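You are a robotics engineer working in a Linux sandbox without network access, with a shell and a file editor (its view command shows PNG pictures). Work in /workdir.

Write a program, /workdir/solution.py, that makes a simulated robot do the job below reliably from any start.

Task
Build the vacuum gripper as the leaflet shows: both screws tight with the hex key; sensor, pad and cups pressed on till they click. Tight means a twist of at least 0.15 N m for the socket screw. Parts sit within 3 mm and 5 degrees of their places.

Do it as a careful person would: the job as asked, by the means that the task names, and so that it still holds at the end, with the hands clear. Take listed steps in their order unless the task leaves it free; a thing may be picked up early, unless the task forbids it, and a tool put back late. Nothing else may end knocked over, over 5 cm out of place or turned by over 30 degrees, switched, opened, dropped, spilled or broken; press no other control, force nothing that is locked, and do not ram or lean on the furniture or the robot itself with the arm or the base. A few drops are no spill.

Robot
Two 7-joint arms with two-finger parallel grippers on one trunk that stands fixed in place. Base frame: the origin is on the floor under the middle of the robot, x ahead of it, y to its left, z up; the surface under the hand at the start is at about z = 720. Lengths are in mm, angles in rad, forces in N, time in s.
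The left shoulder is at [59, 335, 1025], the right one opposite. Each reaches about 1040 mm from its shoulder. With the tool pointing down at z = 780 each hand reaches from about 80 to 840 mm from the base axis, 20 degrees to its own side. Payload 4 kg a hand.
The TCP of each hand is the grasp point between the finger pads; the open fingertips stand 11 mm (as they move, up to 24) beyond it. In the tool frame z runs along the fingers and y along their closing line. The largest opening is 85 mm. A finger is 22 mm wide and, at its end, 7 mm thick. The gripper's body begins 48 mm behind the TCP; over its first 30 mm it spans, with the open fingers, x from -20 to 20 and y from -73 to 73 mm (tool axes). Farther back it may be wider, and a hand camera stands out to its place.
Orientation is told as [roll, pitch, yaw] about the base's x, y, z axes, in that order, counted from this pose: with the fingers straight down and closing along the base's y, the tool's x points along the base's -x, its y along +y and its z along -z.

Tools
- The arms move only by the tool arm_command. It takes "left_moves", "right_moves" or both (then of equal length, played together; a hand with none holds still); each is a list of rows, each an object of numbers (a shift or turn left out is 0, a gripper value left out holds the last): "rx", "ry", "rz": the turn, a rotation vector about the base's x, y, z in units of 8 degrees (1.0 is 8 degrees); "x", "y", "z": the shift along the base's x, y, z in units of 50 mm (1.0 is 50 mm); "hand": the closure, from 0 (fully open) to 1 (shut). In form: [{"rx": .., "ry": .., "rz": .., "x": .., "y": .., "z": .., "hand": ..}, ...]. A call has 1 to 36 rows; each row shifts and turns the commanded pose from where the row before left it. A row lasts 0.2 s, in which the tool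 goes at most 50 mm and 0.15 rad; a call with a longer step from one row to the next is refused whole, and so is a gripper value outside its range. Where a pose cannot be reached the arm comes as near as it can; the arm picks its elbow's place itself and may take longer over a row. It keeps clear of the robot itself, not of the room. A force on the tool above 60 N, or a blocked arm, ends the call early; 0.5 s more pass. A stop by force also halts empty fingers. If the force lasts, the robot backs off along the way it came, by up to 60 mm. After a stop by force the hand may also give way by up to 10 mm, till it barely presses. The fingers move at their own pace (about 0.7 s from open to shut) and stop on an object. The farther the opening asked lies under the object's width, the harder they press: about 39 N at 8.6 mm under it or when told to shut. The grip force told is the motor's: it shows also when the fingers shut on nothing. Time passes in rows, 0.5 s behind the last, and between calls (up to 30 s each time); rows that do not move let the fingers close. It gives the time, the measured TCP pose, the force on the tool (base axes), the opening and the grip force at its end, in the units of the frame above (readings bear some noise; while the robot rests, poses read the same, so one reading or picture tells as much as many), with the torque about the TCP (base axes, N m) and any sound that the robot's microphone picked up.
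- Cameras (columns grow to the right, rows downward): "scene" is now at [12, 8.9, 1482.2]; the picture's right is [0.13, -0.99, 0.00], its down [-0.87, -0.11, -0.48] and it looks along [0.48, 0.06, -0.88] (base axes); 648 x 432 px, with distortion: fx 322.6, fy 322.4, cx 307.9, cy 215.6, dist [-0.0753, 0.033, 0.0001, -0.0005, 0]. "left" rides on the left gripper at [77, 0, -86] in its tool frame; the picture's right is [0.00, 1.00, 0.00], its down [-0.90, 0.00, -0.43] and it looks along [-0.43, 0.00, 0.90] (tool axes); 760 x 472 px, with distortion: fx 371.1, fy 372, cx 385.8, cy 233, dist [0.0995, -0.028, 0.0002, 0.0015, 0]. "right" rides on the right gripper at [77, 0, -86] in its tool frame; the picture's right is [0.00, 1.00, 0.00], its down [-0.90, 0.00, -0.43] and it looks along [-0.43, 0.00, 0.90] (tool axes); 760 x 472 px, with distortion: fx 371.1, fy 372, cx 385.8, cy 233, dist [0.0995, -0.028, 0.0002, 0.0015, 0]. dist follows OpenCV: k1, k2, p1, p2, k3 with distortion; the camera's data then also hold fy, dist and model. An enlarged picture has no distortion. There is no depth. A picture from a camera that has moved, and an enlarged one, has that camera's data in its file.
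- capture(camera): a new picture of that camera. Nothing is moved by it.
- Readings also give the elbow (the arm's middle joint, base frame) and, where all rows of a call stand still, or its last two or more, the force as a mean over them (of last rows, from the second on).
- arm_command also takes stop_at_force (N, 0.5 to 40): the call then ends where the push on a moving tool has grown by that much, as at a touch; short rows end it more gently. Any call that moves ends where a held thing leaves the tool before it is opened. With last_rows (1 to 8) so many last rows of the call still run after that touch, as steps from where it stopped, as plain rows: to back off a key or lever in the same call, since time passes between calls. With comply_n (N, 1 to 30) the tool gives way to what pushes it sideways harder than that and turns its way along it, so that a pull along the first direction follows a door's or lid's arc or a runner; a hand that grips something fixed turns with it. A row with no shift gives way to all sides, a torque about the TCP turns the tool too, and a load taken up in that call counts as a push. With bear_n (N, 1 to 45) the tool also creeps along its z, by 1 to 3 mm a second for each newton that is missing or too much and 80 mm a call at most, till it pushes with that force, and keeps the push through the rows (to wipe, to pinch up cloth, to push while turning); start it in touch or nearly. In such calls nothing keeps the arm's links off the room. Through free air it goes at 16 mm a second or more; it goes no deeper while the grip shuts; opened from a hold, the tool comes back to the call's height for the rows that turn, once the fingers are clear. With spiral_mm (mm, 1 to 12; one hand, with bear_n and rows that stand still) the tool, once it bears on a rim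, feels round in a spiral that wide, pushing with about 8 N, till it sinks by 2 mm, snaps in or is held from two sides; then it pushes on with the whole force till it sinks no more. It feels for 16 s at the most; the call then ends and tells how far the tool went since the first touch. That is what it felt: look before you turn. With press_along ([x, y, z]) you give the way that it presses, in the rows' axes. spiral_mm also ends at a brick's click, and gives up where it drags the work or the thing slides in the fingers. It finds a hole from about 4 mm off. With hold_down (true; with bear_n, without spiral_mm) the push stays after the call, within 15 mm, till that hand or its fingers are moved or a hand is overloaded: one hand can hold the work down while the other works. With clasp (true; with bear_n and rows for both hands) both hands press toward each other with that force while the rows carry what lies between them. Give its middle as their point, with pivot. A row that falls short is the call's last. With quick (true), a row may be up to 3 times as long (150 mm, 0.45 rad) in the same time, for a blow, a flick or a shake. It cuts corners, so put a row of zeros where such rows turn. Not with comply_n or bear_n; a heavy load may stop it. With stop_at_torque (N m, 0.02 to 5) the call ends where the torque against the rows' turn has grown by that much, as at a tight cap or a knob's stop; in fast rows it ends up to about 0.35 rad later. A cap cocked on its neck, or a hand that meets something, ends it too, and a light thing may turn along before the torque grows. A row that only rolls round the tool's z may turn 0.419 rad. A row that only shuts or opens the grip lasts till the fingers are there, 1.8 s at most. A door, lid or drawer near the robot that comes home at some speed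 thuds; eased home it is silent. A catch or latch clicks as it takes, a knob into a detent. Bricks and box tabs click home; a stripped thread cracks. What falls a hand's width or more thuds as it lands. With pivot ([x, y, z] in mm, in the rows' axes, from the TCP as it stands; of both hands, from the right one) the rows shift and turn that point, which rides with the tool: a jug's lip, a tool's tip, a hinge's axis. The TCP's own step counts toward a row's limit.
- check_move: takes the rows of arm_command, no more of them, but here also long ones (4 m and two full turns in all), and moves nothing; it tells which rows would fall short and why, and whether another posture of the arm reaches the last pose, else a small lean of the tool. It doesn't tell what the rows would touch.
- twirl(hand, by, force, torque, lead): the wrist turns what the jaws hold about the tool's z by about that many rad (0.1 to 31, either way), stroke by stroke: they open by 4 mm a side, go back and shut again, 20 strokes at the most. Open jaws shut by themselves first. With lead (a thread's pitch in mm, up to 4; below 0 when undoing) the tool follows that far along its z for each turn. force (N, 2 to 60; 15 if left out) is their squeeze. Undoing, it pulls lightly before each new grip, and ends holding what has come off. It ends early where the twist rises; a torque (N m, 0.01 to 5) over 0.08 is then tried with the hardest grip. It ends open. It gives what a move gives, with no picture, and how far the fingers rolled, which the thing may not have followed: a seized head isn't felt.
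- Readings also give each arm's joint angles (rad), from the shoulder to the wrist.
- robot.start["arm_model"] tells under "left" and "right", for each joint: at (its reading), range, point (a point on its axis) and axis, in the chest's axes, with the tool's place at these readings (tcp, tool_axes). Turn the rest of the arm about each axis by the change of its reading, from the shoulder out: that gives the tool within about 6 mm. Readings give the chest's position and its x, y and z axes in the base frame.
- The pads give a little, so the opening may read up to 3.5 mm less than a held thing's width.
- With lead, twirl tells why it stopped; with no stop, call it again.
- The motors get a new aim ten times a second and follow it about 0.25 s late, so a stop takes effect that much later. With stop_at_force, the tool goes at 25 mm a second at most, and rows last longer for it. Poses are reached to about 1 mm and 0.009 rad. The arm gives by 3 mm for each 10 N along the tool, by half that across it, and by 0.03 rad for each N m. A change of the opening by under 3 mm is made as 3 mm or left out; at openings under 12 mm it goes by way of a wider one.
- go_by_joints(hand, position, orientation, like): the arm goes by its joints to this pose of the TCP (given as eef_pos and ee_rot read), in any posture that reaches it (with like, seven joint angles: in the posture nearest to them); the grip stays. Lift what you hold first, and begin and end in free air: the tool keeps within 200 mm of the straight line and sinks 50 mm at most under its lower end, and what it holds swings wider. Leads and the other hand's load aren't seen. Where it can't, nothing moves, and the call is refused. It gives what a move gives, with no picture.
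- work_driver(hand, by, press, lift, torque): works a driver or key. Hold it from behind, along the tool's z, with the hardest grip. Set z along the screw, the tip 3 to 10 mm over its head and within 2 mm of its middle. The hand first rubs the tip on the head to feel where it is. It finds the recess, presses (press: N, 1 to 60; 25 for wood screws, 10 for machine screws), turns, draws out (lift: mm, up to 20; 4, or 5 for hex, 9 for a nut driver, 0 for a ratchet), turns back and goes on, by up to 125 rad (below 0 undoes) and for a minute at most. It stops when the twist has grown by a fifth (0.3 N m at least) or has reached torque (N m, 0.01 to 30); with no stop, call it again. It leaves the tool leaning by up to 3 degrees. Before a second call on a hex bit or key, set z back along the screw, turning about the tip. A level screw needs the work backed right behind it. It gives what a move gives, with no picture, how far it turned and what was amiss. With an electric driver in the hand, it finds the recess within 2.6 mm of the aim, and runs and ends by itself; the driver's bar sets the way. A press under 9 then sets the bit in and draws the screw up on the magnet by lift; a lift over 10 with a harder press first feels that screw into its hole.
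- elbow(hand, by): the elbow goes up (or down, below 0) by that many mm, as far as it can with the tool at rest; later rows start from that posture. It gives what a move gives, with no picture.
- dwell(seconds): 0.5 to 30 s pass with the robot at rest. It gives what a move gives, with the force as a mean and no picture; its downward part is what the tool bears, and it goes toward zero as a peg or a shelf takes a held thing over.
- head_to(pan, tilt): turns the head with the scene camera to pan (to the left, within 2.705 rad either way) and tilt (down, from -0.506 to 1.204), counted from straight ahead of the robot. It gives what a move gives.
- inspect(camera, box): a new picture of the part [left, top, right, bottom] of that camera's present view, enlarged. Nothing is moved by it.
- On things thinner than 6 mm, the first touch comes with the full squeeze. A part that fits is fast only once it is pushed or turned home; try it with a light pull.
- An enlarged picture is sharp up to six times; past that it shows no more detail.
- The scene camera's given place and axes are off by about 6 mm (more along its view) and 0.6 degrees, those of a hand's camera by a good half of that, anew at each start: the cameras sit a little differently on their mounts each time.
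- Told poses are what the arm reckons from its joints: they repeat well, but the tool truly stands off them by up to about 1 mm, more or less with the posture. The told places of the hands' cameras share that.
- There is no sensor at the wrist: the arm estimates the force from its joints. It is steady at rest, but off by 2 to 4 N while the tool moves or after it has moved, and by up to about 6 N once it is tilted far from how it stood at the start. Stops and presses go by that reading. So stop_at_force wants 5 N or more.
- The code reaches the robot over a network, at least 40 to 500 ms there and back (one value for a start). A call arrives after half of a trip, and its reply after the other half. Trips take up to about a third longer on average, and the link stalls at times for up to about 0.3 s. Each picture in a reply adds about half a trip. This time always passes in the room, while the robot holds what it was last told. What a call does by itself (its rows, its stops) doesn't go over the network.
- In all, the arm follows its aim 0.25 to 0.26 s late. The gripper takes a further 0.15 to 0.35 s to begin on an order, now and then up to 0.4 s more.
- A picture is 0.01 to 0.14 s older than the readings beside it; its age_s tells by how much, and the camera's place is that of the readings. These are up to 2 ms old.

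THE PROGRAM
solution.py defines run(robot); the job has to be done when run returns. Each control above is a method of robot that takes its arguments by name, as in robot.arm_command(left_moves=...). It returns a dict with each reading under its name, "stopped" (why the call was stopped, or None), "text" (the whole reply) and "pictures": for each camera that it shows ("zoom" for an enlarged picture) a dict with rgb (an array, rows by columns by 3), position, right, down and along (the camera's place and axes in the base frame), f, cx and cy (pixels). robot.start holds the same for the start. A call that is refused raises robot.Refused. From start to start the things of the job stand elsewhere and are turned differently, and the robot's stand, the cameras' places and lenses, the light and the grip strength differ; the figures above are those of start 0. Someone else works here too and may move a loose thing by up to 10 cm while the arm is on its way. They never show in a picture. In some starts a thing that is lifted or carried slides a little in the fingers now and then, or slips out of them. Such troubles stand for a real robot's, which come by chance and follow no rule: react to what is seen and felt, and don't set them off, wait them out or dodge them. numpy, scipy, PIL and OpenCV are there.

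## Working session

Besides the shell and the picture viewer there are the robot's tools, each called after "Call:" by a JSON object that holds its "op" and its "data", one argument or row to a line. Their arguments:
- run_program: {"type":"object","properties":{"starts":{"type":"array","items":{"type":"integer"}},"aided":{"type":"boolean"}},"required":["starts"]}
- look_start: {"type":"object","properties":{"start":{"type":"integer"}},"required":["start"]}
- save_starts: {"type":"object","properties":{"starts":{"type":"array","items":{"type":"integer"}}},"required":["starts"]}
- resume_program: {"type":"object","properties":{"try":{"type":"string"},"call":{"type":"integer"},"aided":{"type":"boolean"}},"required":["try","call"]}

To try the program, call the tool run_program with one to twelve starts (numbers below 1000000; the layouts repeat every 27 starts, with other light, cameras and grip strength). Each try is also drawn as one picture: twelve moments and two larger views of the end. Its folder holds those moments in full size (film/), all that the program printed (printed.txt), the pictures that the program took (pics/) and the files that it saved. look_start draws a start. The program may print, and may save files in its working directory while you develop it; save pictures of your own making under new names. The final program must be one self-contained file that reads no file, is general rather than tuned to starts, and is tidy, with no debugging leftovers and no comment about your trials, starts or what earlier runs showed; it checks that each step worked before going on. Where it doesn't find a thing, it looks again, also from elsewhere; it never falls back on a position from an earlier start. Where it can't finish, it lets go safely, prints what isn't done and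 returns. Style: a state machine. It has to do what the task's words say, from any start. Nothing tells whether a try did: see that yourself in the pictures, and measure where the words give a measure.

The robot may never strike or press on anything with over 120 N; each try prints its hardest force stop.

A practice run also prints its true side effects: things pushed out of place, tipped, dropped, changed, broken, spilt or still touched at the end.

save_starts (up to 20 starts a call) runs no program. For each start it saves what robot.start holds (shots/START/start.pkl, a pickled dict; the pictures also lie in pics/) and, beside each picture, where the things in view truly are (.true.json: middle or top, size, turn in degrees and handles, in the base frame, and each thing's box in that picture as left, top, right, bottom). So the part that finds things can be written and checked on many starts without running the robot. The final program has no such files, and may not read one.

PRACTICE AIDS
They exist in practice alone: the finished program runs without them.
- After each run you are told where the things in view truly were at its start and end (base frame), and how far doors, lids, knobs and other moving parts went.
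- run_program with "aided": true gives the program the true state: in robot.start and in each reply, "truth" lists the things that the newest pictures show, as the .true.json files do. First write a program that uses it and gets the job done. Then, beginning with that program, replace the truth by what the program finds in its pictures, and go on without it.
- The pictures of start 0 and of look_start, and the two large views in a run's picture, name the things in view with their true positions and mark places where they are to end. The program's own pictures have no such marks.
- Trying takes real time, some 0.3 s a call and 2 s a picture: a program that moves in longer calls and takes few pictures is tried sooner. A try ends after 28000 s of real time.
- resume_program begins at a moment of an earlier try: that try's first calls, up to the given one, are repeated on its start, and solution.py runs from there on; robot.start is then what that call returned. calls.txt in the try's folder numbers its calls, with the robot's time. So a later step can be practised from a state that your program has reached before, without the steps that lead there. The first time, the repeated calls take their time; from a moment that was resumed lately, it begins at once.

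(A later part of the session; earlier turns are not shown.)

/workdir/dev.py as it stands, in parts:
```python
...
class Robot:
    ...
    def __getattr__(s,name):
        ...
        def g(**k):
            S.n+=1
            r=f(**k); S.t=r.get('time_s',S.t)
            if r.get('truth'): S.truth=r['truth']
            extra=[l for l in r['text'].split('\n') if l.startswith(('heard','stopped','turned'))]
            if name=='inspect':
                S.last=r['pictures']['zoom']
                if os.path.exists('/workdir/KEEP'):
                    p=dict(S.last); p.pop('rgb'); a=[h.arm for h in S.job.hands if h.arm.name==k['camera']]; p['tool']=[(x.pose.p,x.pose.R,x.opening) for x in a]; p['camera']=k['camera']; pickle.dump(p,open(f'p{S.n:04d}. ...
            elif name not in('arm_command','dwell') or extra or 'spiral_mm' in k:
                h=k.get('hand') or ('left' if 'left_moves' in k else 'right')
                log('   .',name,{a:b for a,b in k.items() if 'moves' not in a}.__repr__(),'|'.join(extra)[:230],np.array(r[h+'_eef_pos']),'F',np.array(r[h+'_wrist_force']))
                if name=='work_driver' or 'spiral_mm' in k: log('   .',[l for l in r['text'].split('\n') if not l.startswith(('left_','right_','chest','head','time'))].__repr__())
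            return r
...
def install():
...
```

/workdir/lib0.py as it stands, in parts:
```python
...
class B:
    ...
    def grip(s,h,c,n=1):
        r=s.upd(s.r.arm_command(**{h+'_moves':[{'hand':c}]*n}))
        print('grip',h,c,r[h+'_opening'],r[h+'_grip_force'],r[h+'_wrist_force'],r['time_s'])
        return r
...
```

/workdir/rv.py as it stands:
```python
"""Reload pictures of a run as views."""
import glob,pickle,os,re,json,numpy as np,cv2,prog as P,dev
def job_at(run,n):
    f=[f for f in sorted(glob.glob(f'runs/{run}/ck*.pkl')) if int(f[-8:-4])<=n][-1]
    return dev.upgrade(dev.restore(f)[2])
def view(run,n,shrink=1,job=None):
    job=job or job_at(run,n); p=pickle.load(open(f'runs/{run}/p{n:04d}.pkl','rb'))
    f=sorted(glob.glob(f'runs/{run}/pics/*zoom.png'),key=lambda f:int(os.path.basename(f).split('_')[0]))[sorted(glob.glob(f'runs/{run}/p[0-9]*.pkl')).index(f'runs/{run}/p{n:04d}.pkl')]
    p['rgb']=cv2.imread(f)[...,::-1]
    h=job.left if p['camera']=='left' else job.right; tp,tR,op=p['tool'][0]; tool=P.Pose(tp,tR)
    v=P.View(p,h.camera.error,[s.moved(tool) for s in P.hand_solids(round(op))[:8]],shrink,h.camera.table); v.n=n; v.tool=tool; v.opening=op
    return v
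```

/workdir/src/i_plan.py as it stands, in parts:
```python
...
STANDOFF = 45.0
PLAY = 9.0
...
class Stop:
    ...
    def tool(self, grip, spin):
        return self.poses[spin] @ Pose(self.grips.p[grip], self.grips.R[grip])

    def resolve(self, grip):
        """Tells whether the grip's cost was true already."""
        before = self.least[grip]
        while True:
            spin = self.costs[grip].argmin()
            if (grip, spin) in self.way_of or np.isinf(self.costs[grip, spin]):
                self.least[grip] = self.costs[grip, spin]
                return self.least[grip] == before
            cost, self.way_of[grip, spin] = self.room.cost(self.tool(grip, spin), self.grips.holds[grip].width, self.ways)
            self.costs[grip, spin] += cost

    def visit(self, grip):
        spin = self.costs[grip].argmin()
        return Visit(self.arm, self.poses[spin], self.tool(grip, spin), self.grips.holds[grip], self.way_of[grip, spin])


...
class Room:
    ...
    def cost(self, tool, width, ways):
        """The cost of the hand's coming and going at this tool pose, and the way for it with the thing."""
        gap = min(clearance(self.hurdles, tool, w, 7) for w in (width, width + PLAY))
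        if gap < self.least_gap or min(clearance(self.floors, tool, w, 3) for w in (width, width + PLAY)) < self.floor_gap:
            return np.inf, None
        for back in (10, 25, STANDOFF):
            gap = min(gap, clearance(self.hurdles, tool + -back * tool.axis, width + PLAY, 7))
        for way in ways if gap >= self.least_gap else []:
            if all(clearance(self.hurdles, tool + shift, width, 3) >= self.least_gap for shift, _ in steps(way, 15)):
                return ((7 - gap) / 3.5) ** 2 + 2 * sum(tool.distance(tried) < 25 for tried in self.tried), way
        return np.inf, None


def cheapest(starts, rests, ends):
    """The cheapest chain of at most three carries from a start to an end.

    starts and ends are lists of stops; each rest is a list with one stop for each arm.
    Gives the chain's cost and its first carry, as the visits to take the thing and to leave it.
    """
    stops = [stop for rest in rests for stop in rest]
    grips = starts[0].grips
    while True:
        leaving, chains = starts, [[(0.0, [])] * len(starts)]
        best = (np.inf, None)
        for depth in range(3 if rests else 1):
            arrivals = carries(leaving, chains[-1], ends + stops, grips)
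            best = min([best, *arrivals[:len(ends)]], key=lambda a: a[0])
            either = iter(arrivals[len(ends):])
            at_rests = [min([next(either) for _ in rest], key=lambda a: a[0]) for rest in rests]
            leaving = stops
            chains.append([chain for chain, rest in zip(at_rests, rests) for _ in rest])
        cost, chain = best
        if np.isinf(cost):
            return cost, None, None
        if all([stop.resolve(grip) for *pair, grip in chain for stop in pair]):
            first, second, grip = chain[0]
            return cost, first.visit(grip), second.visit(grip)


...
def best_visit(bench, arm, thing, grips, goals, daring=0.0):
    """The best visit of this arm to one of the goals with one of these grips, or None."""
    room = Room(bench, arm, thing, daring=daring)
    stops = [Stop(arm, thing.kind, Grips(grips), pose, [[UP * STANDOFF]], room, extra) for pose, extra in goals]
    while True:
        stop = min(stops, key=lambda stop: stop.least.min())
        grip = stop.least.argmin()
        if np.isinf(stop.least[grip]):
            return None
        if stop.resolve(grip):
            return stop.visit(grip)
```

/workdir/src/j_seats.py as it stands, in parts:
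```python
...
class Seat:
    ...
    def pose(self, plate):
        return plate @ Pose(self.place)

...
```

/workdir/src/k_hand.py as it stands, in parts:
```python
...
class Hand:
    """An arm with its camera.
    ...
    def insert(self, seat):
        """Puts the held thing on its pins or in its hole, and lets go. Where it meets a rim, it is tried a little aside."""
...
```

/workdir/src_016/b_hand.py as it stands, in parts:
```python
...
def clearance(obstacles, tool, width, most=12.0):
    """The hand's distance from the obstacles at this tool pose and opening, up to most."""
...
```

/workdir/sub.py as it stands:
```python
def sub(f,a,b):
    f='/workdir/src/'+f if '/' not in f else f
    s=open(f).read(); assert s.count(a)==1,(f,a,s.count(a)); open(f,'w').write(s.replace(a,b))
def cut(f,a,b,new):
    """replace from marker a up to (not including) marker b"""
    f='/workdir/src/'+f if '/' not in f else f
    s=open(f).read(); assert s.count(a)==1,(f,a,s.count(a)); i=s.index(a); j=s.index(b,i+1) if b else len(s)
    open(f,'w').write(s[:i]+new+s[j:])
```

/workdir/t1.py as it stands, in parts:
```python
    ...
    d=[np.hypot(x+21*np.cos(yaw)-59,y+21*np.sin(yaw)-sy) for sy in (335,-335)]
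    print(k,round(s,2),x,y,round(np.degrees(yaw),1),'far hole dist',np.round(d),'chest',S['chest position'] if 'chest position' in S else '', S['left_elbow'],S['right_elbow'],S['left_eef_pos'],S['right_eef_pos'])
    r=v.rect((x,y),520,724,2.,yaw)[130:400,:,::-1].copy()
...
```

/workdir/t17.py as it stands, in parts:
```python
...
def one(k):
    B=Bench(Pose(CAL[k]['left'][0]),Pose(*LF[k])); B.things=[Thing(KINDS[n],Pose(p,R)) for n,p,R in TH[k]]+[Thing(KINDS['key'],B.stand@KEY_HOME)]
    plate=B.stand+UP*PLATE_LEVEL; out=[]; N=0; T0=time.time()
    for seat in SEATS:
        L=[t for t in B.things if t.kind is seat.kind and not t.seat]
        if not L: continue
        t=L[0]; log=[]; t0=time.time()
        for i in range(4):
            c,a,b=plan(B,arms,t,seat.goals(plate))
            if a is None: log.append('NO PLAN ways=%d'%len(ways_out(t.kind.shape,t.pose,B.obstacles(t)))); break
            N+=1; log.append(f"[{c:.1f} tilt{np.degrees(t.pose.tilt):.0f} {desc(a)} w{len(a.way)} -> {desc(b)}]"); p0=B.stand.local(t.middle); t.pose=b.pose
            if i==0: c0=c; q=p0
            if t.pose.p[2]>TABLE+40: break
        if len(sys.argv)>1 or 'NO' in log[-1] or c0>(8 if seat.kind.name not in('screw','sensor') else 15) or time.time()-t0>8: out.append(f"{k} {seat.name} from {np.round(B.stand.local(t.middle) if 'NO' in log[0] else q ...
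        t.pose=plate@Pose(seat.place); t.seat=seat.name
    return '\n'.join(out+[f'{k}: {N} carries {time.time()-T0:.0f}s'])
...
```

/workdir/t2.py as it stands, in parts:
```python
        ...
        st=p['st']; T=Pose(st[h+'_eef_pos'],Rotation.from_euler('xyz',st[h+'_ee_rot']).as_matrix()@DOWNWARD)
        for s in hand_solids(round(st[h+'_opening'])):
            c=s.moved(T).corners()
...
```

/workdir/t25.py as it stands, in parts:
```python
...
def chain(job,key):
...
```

```bash
cd /workdir && sed -i 's/len(ways_out(t.kind.shape,t.pose,B.obstacles(t)))/len(ways_out(B.bare_skin(t.kind.shape,t.pose),B.obstacles(t)))/' t17.py && sed -i 's/{desc(b)}\]"); p0/{desc(b)} z{b.pose.p[2]-seat.pose(plate).p[2]:.1f}]"); p0/; s/or time.time()-t0>8: out/or time.time()-t0>8 or seat.name=="screw at (21, 0)": out/' t17.py && timeout 570 python3 t17.py 2>&1 | cut -c1-230
```

```text
0 screw at (21, 0) from [ -66. -358.    5.] [13.9 tilt81 r lean9 tw-1.2 w1 -> r lean9 tw-0.9 z-37.4] [9.2 tilt81 l lean45 tw0.6 w1 -> l lean36 tw0.6 z8.0] t11.4
0 spring at (-50, 50) from [ 20. 199.  14.] [4.8 tilt2 l lean2 tw-0.7 w1 -> l lean0 tw0.0 z4.0] t21.0
0 collar at (-50, -50) from [57. -9.  9.] NO PLAN ways=1 t10.1
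0: 17 carries 84s
1 screw at (21, 0) from [ -93. -327.    6.] [13.7 tilt80 r lean10 tw-1.2 w1 -> r lean9 tw1.2 z-37.4] [9.8 tilt81 r lean45 tw1.1 w1 -> r lean36 tw-0.6 z8.0] t12.3
1 spring at (50, -50) from [ 16. 133.  15.] [4.9 tilt2 r lean10 tw-0.1 w1 -> r lean9 tw0.0 z4.0] t13.7
1 spring at (-50, 50) from [-204.  119.    9.] [4.1 tilt2 r lean2 tw0.0 w1 -> r lean0 tw-0.4 z4.0] t8.1
1 spring at (-50, -50) from [ 39. -77.   9.] [5.1 tilt1 r lean10 tw1.0 w1 -> r lean9 tw-0.0 z4.0] t24.0
1: 19 carries 89s
2 screw at (21, 0) from [  64. -357.    6.] [13.2 tilt82 r lean1 tw1.1 w1 -> r lean0 tw1.0 z-37.4] [9.6 tilt81 l lean45 tw-0.5 w1 -> l lean36 tw-1.6 z5.0] t15.1
2 spring at (-50, -50) from [-152.  -32.    9.] [4.1 tilt5 l lean5 tw-0.0 w1 -> l lean0 tw0.4 z4.0] t12.5
2: 18 carries 78s
3 screw at (21, 0) from [  59. -433.    5.] [12.5 tilt80 r lean10 tw0.1 w1 -> r lean9 tw1.1 z-37.4] [9.1 tilt81 l lean45 tw-0.5 w1 -> l lean36 tw0.7 z8.0] t8.3
3 spring at (50, -50) from [-14. 171.  14.] [4.3 tilt0 r lean0 tw1.0 w1 -> r lean0 tw-0.1 z4.0] t8.6
3 spring at (-50, 50) from [-46. 206.  14.] [4.1 tilt0 l lean0 tw0.1 w1 -> l lean0 tw0.4 z4.0] t14.4
3 spring at (-50, -50) from [-90.  60.   8.] [4.2 tilt0 r lean0 tw-0.6 w1 -> r lean0 tw-0.1 z4.0] t11.0
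3 collar at (50, -50) from [ 46. 110.   9.] [5.2 tilt30 r lean12 tw1.0 w1 -> r lean18 tw-1.1 z2.0] t8.2
3: 19 carries 66s
4 screw at (21, 0) from [  34. -325.    5.] [11.2 tilt81 r lean27 tw-0.6 w1 -> r lean54 tw1.6 z8.0] t4.1
4 spring at (50, 50) from [ 68. 192.  14.] [5.2 tilt3 l lean3 tw-0.8 w1 -> l lean0 tw0.2 z4.0] t19.3
4 spring at (-50, 50) from [-170.   57.    8.] [4.1 tilt0 l lean0 tw0.0 w1 -> l lean0 tw0.3 z4.0] t8.8
4 spring at (-50, -50) from [-44. -26.  16.] NO PLAN ways=6 t83.6
4 collar at (50, -50) from [60. 39.  8.] NO PLAN ways=6 t14.4
4: 15 carries 145s
5 screw at (21, 0) from [  71. -359.    6.] [12.5 tilt81 r lean9 tw0.2 w1 -> r lean9 tw0.8 z-37.4] [9.3 tilt81 r lean45 tw0.8 w1 -> r lean36 tw-0.6 z8.0] t8.9
5 spring at (50, -50) from [-61.  76.   8.] [4.8 tilt0 l lean9 tw-0.6 w1 -> l lean9 tw-0.0 z4.0] t18.1
5 spring at (-50, 50) from [ 37. 231.  14.] [4.3 tilt0 l lean0 tw-0.5 w1 -> l lean0 tw0.2 z4.0] t11.5
5: 17 carries 54s
6 screw at (21, 0) from [  35. -120.    6.] NO PLAN ways=1 t3.5
6 collar at (-50, -50) from [-43.   2.  13.] NO PLAN ways=1 t63.9
6: 15 carries 92s
7 screw at (21, 0) from [-21. -79.   5.] [11.7 tilt81 l lean54 tw1.1 w1 -> l lean27 tw1.3 z5.0] t3.2
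7 spring at (50, 50) from [-56. 163.  14.] [4.1 tilt0 l lean0 tw0.0 w1 -> l lean0 tw0.2 z4.0] t15.0
7 spring at (-50, 50) from [-84.  15.   8.] [4.3 tilt0 r lean0 tw-0.6 w1 -> r lean0 tw-0.4 z4.0] t14.8
7 spring at (-50, -50) from [87. 29.  8.] [4.8 tilt0 l lean0 tw0.1 w1 -> l lean0 tw0.4 z4.0] t16.5
7 collar at (-50, 50) from [-46. -22.  13.] NO PLAN ways=6 t72.5
7: 16 carries 142s
8 screw at (21, 0) from [  68. -273.   10.] [8.2 tilt66 r lean49 tw-0.8 w1 -> r lean18 tw-1.0 z1.5] t8.2
8 screw at (-21, 0) from [ -83. -269.   10.] NO PLAN ways=1 t3.1
8 spring at (50, -50) from [-142.  255.    8.] [5.3 tilt0 l lean9 tw1.4 w1 -> l lean9 tw0.1 z4.0] t9.9
8 spring at (-50, 50) from [-81. -51.   8.] [4.3 tilt2 r lean2 tw-0.3 w1 -> r lean0 tw-0.4 z4.0] t16.2
8 spring at (-50, -50) from [-188. -130.    8.] [4.2 tilt2 l lean2 tw-0.4 w1 -> l lean0 tw0.4 z4.0] t8.6
8: 15 carries 55s
9 screw at (21, 0) from [ -78. -349.    5.] [14.0 tilt80 r lean1 tw0.3 w1 -> r lean0 tw-0.3 z-37.4] [9.8 tilt81 l lean45 tw1.1 w1 -> l lean36 tw0.6 z8.0] t12.4
9 screw at (-21, 0) from [ -37. -161.   11.] [10.2 tilt79 r lean2 tw-1.1 w1 -> r lean0 tw0.7 z-37.4] [6.8 tilt81 l lean45 tw-0.9 w1 -> l lean36 tw0.9 z8.0] t9.4
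9 spring at (-50, 50) from [49. 48. 16.] [10.8 tilt1 l lean35 tw1.7 w3 -> l lean36 tw1.3 z4.0] t54.5
9 cup at (50, -50) from [-49. -37.  17.] [6.7 tilt0 r lean27 tw-0.9 w3 -> r lean27 tw0.4 z1.0] t33.9
9: 19 carries 143s
10 screw at (21, 0) from [ -8. -52.  13.] NO PLAN ways=3 t16.4
10 spring at (-50, 50) from [ -11. -155.   15.] [4.1 tilt3 r lean3 tw-0.0 w1 -> r lean0 tw-0.4 z4.0] t13.4
10 spring at (-50, -50) from [-74. -77.   8.] [4.1 tilt2 r lean2 tw0.2 w1 -> r lean0 tw-0.3 z4.0] t12.1
10 cup at (50, -50) from [-90.   7.  10.] [15.1 tilt180 r lean54 tw-1.6 w1 -> r lean26 tw1.2 z-69.2] [6.6 tilt100 l lean46 tw-0.4 w1 -> l lean54 tw-1.3 z1.0] t1.0
10: 17 carries 70s
```

```bash
cd /workdir && cat > /tmp/e4.py <<'E'
import sys; sys.path.insert(0,'/workdir')
from sub import sub,cut
F='i_plan.py'
sub(F,'''        """Tells whether the grip's cost was true already."""''','''        """Tells by how much the grip's cost has risen."""''')
sub(F,'return self.least[grip] == before','return self.least[grip] - before')
sub(F,'''    """The cheapest chain of at most three carries from a start to an end.
''','''    """The cheapest chain of at most three carries from a start to an end, or one that is nearly as cheap.
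''')
sub(F,'''    grips = starts[0].grips
    while True:''','''    grips, found = starts[0].grips, (np.inf, None, None)
    for tolerance in itertools.count(0.1, 0.02):''')
sub(F,'''        if np.isinf(cost):
            return cost, None, None
        if all([stop.resolve(grip) for *pair, grip in chain for stop in pair]):
            first, second, grip = chain[0]
            return cost, first.visit(grip), second.visit(grip)
''','''        if cost + min(tolerance, 1.0) >= found[0]:
            return found
        cost += sum(stop.resolve(grip) for stop, grip in {(stop, grip) for *pair, grip in chain for stop in pair})
        if cost < found[0]:
            first, second, grip = chain[0]
            found = cost, first.visit(grip), second.visit(grip)
''')
sub(F,'''        if stop.resolve(grip):
            return''','''        if stop.resolve(grip) == 0:
            return''')
E
python3 /tmp/e4.py; timeout 500 python3 t17.py 0 3 2>&1 | cut -c1-200; python3 -m pyflakes --version; python3 -m pylint --version
```

```text
0 gasket from [ -57. -191.   16.] [4.0 tilt0 r lean0 tw-0.2 w1 -> r lean0 tw-0.5 z4.5] t0.4
0 plate from [-169.   20.   21.] [4.0 tilt0 r lean0 tw1.0 w1 -> r lean0 tw-1.5 z0.5] t3.7
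0 screw at (21, 0) from [ -66. -358.    5.] [13.9 tilt81 r lean9 tw-1.2 w1 -> r lean9 tw-0.9 z-37.4] [9.2 tilt81 l lean45 tw0.6 w1 -> l lean36 tw0.6 z8.0] t10.7
0 screw at (-21, 0) from [  23. -235.   12.] [11.6 tilt83 r lean2 tw-0.2 w1 -> r lean0 tw0.7 z-37.4] [6.8 tilt81 l lean45 tw-0.9 w1 -> l lean36 tw0.9 z5.0] t7.1
0 sensor at (0, -53) from [-77. 335.   8.] [8.9 tilt92 l lean47 tw1.1 w1 -> l lean45 tw-1.2 z5.0] t1.3
0 pad from [ 21. 260.  19.] [3.1 tilt0 l lean9 tw0.1 w1 -> l lean9 tw0.0 z1.0] t3.6
0 spring at (50, 50) from [-147.  287.    8.] [4.9 tilt0 l lean9 tw-1.3 w1 -> l lean9 tw-0.1 z4.0] t3.3
0 spring at (50, -50) from [-165.  157.    8.] [4.2 tilt0 r lean0 tw-0.2 w1 -> r lean0 tw-0.1 z4.0] t2.3
0 spring at (-50, 50) from [ 20. 199.  14.] [4.8 tilt2 l lean2 tw-0.7 w1 -> l lean0 tw0.0 z4.0] t9.8
0 spring at (-50, -50) from [106. -15.   8.] [4.6 tilt0 r lean9 tw0.1 w1 -> r lean9 tw0.1 z4.0] t3.2
0 collar at (50, 50) from [-95. 203.  11.] [5.0 tilt1 r lean8 tw1.2 w1 -> r lean9 tw0.0 z2.0] t3.2
0 collar at (50, -50) from [-49. 154.  11.] [4.7 tilt3 r lean6 tw0.3 w1 -> r lean9 tw-0.1 z2.0] t2.6
0 collar at (-50, 50) from [122.  37.   5.] [5.0 tilt0 l lean18 tw0.2 w1 -> l lean18 tw0.0 z2.0] t0.2
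0 collar at (-50, -50) from [57. -9.  9.] NO PLAN ways=1 t11.3
0 cup at (50, 50) from [ 34. 354.   9.] [3.1 tilt0 l lean9 tw0.1 w1 -> l lean9 tw-0.1 z1.0] t0.6
0 cup at (50, -50) from [117. -77.   9.] [3.1 tilt0 r lean9 tw0.0 w1 -> r lean9 tw-0.1 z1.0] t0.1
0: 17 carries 64s
3 gasket from [ -71. -201.   16.] [4.0 tilt0 r lean0 tw-0.1 w1 -> r lean0 tw-0.4 z4.5] t0.6
3 plate from [  27. -144.   30.] [4.0 tilt7 r lean7 tw0.9 w1 -> r lean0 tw-1.5 z0.5] t3.7
3 screw at (21, 0) from [  59. -433.    5.] [12.5 tilt80 r lean10 tw0.1 w1 -> r lean9 tw1.1 z-37.4] [9.1 tilt81 l lean45 tw-0.5 w1 -> l lean36 tw0.7 z8.0] t11.8
3 screw at (-21, 0) from [-106. -291.    6.] [10.2 tilt80 r lean1 tw-1.1 w1 -> r lean0 tw-1.0 z-37.4] [6.7 tilt81 l lean45 tw0.5 w1 -> l lean36 tw1.0 z5.0] t3.1
3 sensor at (0, -53) from [-111.   98.    9.] [12.0 tilt94 r lean16 tw-0.6 w1 -> r lean0 tw1.1 z-36.4] [7.7 tilt90 l lean45 tw-0.6 w1 -> l lean45 tw-1.1 z5.0] t4.5
3 pad from [128. 290.  17.] [5.6 tilt52 l lean2 tw0.2 w1 -> l lean54 tw-1.5 z1.0] t4.2
3 spring at (50, 50) from [-27. 359.   8.] [4.3 tilt0 l lean0 tw-0.0 w1 -> l lean0 tw0.3 z4.0] t2.7
3 spring at (50, -50) from [-14. 171.  14.] [4.3 tilt0 r lean0 tw1.0 w1 -> r lean0 tw-0.1 z4.0] t4.9
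3 spring at (-50, 50) from [-46. 206.  14.] [4.1 tilt0 l lean0 tw0.1 w1 -> l lean0 tw0.4 z4.0] t5.1
3 spring at (-50, -50) from [-90.  60.   8.] [4.2 tilt0 r lean0 tw-0.6 w1 -> r lean0 tw-0.1 z4.0] t4.6
3 collar at (50, 50) from [ -8. 237.  11.] [4.2 tilt0 l lean0 tw0.1 w1 -> l lean0 tw0.0 z2.0] t2.8
3 collar at (50, -50) from [ 46. 110.   9.] [5.3 tilt30 l lean15 tw-0.6 w1 -> l lean27 tw-0.1 z2.0] t5.1
3 collar at (-50, 50) from [117. 124.   8.] [5.5 tilt24 l lean7 tw0.2 w1 -> l lean27 tw-0.7 z2.0] t1.0
3 collar at (-50, -50) from [-103.  -54.    6.] [4.0 tilt1 l lean1 tw0.4 w1 -> l lean0 tw0.2 z2.0] t0.6
3 cup at (50, 50) from [-66. 163.  15.] [3.1 tilt0 r lean0 tw0.5 w1 -> r lean0 tw0.0 z1.0] t0.5
3 cup at (50, -50) from [-222.  132.    9.] [3.0 tilt0 r lean0 tw-0.1 w1 -> r lean0 tw-0.1 z1.0] t0.0
3: 19 carries 55s
python3.13: No module named pyflakes
python3.13: No module named pylint
```

```bash
cd /workdir && cat > /tmp/e5.py <<'E'
import sys; sys.path.insert(0,'/workdir')
from sub import sub,cut
sub('i_plan.py','''        gap = min(clearance(self.hurdles, tool, w, 7) for w in (width, width + PLAY))
        if gap < self.least_gap or min(clearance(self.floors, tool, w, 3) for w in (width, width + PLAY)) < self.floor_gap:
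''','''        shut = clearance(self.hurdles, tool, width, 3)
        if shut < self.least_gap or min(clearance(self.floors, tool, w, 3) for w in (width, width + PLAY)) < self.floor_gap:
''')
sub('i_plan.py','''        for back in (10, 25, STANDOFF):
            gap = min(gap, clearance(self.hurdles, tool + -back * tool.axis, width + PLAY, 7))
        for way in ways if gap >= self.least_gap else []:
''','''        gap = shut + 4
        for back in (0, 10, 25, STANDOFF):
            gap = min(gap, clearance(self.hurdles, tool + -back * tool.axis, width + PLAY, 7))
            if gap < self.least_gap:
                return np.inf, None
        for way in ways:
''')
E
python3 /tmp/e5.py; cat > mock.py <<'E'
"""Ideal kinematic robot with blind vision, to exercise code paths."""
from rv import *
import sys,os,random
from scipy.spatial.transform import Rotation
run,n,seed=sys.argv[1],int(sys.argv[2]),int(sys.argv[3]); random.seed(seed); pf=float(sys.argv[4])
class Fake:
    class Refused(Exception): pass
    def rep(s,**k): return dict(s.r,stopped=k.get('stopped'),text=k.get('text',''),turned=12.)
    def arm_command(s,stop_at_force=None,**k):
        for h in ('left','right'):
            rows=k.get(h+'_moves',[])
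            if stop_at_force and random.random()<pf: rows=rows[:len(rows)//2]
            for row in rows:
                s.r[h+'_eef_pos']=list(np.array(s.r[h+'_eef_pos'])+50*np.array([row.get(a,0) for a in 'xyz']))
                s.r[h+'_ee_rot']=list((Rotation.from_rotvec(np.radians(8)*np.array([row.get(a,0) for a in ('rx','ry','rz')]))*Rotation.from_euler('xyz',s.r[h+'_ee_rot'])).as_euler('xyz'))
                if 'hand' in row:
                    H=getattr(job,h); w=85*(1-row['hand']); s.r[h+'_opening']=H.hold.width-1 if H.hold and abs(w-(H.hold.width-H.hold.squeeze))<.1 and w<s.r[h+'_opening'] and random.random()>pf/2 else w; s.r[h+'_grip_force']=30
                if getattr(job,h).held and random.random()<pf/60: s.r[h+'_opening']=0; return s.rep(stopped='the held thing left the tool')
        return s.rep(text='heard: snap' if s.r['left_opening']*s.r['right_opening']==0 and random.random()>pf*3 else '')
    def dwell(s,**k): return s.rep()
    def elbow(s,**k): return s.rep()
    def work_driver(s,**k):
        x=random.random()
        if x<pf: return s.rep(stopped='no recess')
        if x<0.6: return s.rep()
        s.r['right_eef_pos']=[*s.r['right_eef_pos'][:2],873]; return s.rep(stopped='the twist has grown')
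    def inspect(s,camera,box):
        h=getattr(job,camera); c=h.arm.pose@h.camera.mount; z=760/(box[2]-box[0])
        return dict(pictures=dict(zoom=dict(rgb=np.random.randint(90,100,(472,760,3)),position=c.p,right=c.R[:,0],down=c.R[:,1],along=c.R[:,2],f=371*z,cx=(386-box[0])*z,cy=(233-box[1])*z)))
F=Fake(); dev.S.rb=dev.Robot.__new__(dev.Robot); dev.S.rb._r=F; dev.S.rb.Refused=F.Refused
job=job_at(run,n); F.r=dict(job.left.arm.reply); F.r.update({k:v for k,v in job.right.arm.reply.items() if k.startswith('right')})
os.makedirs('/tmp/mock',exist_ok=True); os.chdir('/tmp/mock'); dev.S.log=open('log.txt','w'); dev.S.job=job
refit=P.Hand.refit
def rf(h,thing,pose,*a,**k):
    refit(h,thing,pose,*a,**k); return pose,0.9 if random.random()>pf else 0.1
P.Hand.refit=rf
def rec(kind,views,place,bench,*but,quick=False): return (but[0].pose,0.9) if but else (None,0)
P.recognise=rec
P.Arm.raise_elbow=lambda a:None
dev.install(); job.find_bench=job.choose; job.run()
E
(timeout 560 python3 mock.py 016_start2 260 1 0 > /tmp/m1.txt 2>&1 &  timeout 560 python3 mock.py 016_start3 260 2 0.15 > /tmp/m2.txt 2>&1; wait); tail -12 /tmp/m1.txt; tail -40 /tmp/m2.txt
```

```text
    ~~~~~^^^^^^^^^^^^^^^^^^^^^
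  File "/workdir/src/k_hand.py", line 127, in refit
    views = views or [self.camera.shoot(place, kind.field - 15, kind.shrink)]
                      ~~~~~~~~~~~~~~~~~^^^^^^^^^^^^^^^^^^^^^^^^^^^^^^^^^^^^^
  File "/workdir/dev.py", line 128, in sh
    v=shoot(c,*a,**k); v.n=S.n; S.view=v; return v
  File "/workdir/src/e_view.py", line 91, in shoot
    reply = self.arm.robot.inspect(camera=self.arm.name, box=[int(x) for x in (*middle - half, *middle + half)])
  File "/workdir/dev.py", line 64, in g
    extra=[l for l in r['text'].split('\n') if l.startswith(('heard','stopped','turned'))]
                      ~^^^^^^^^
KeyError: 'text'
Traceback (most recent call last):
  File "/workdir/mock.py", line 40, in <module>
    dev.install(); job.find_bench=job.choose; job.run()
                                              ~~~~~~~^^
  File "/workdir/src/l_job.py", line 28, in run
    state = state()
  File "/workdir/dev.py", line 32, in g
    try: r=f(*a,**k)
           ~^^^^^^^^
  File "/workdir/src/l_job.py", line 223, in pick
    self.hand.pick(self.thing, self.take)
    ~~~~~~~~~~~~~~^^^^^^^^^^^^^^^^^^^^^^^
  File "/workdir/dev.py", line 32, in g
    try: r=f(*a,**k)
           ~^^^^^^^^
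  File "/workdir/src/k_hand.py", line 212, in pick
    pose, value = self.refit(thing, visit.pose, [2, 2, 0.5, tilts, tilts, 0.06])
                  ~~~~~~~~~~^^^^^^^^^^^^^^^^^^^^^^^^^^^^^^^^^^^^^^^^^^^^^^^^^^^^
  File "/workdir/dev.py", line 132, in rf
    r=refit(h,thing,pose,slack,frame,views,**k); m=thing.kind.shape.middle
  File "/workdir/mock.py", line 35, in rf
    refit(h,thing,pose,*a,**k); return pose,0.9 if random.random()>pf else 0.1
    ~~~~~^^^^^^^^^^^^^^^^^^^^^
  File "/workdir/src/k_hand.py", line 127, in refit
    views = views or [self.camera.shoot(place, kind.field - 15, kind.shrink)]
                      ~~~~~~~~~~~~~~~~~^^^^^^^^^^^^^^^^^^^^^^^^^^^^^^^^^^^^^
  File "/workdir/dev.py", line 128, in sh
    v=shoot(c,*a,**k); v.n=S.n; S.view=v; return v
  File "/workdir/src/e_view.py", line 91, in shoot
    reply = self.arm.robot.inspect(camera=self.arm.name, box=[int(x) for x in (*middle - half, *middle + half)])
  File "/workdir/dev.py", line 64, in g
    extra=[l for l in r['text'].split('\n') if l.startswith(('heard','stopped','turned'))]
                      ~^^^^^^^^
KeyError: 'text'
```

```bash
cd /workdir && sed -i "s/return dict(pictures=dict(zoom/return dict(text='',pictures=dict(zoom/" mock.py && (timeout 560 python3 mock.py 016_start2 260 1 0 > /tmp/m1.txt 2>&1 &  timeout 560 python3 mock.py 016_start3 260 2 0.15 > /tmp/m2.txt 2>&1; wait); tail -12 /tmp/m1.txt | cut -c1-200; echo; tail -40 /tmp/m2.txt | cut -c1-200
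```

```text
[433 377s] The gripper is built.

[5 433s] pick: something is in the way of the fingers at the gasket
[14 433s] pick: the gasket is not where it was
[107 433s] pick: the screw is not where it was
[118 433s] pick: something is in the way of the fingers at the screw
[173 433s] pick: the screw is not where it was
[250 433s] tighten: the key has slid in the fingers
[362 433s] pick: something is in the way of the fingers at the pad
[371 433s] pick: the pad is not where it was
[423 433s] pick: something is in the way of the fingers at the spring
[460 433s] insert: the fingers have closed further on the part
[476 433s] pick: the fingers did not get the spring
[520 433s] pick: the collar is not where it was
[557 433s] insert: the fingers have closed further on the part
[608 433s] pick: the cup is not where it was
[646 433s] insert: the fingers have closed further on the part
[685 433s] insert: the fingers have closed further on the part
[723 433s] The gripper is built.
```

```bash
cd /workdir; cat solution.py
```

```text
import sys
sys.path.insert(0,'/workdir')
import dev
def run(robot): dev.run(robot)
```

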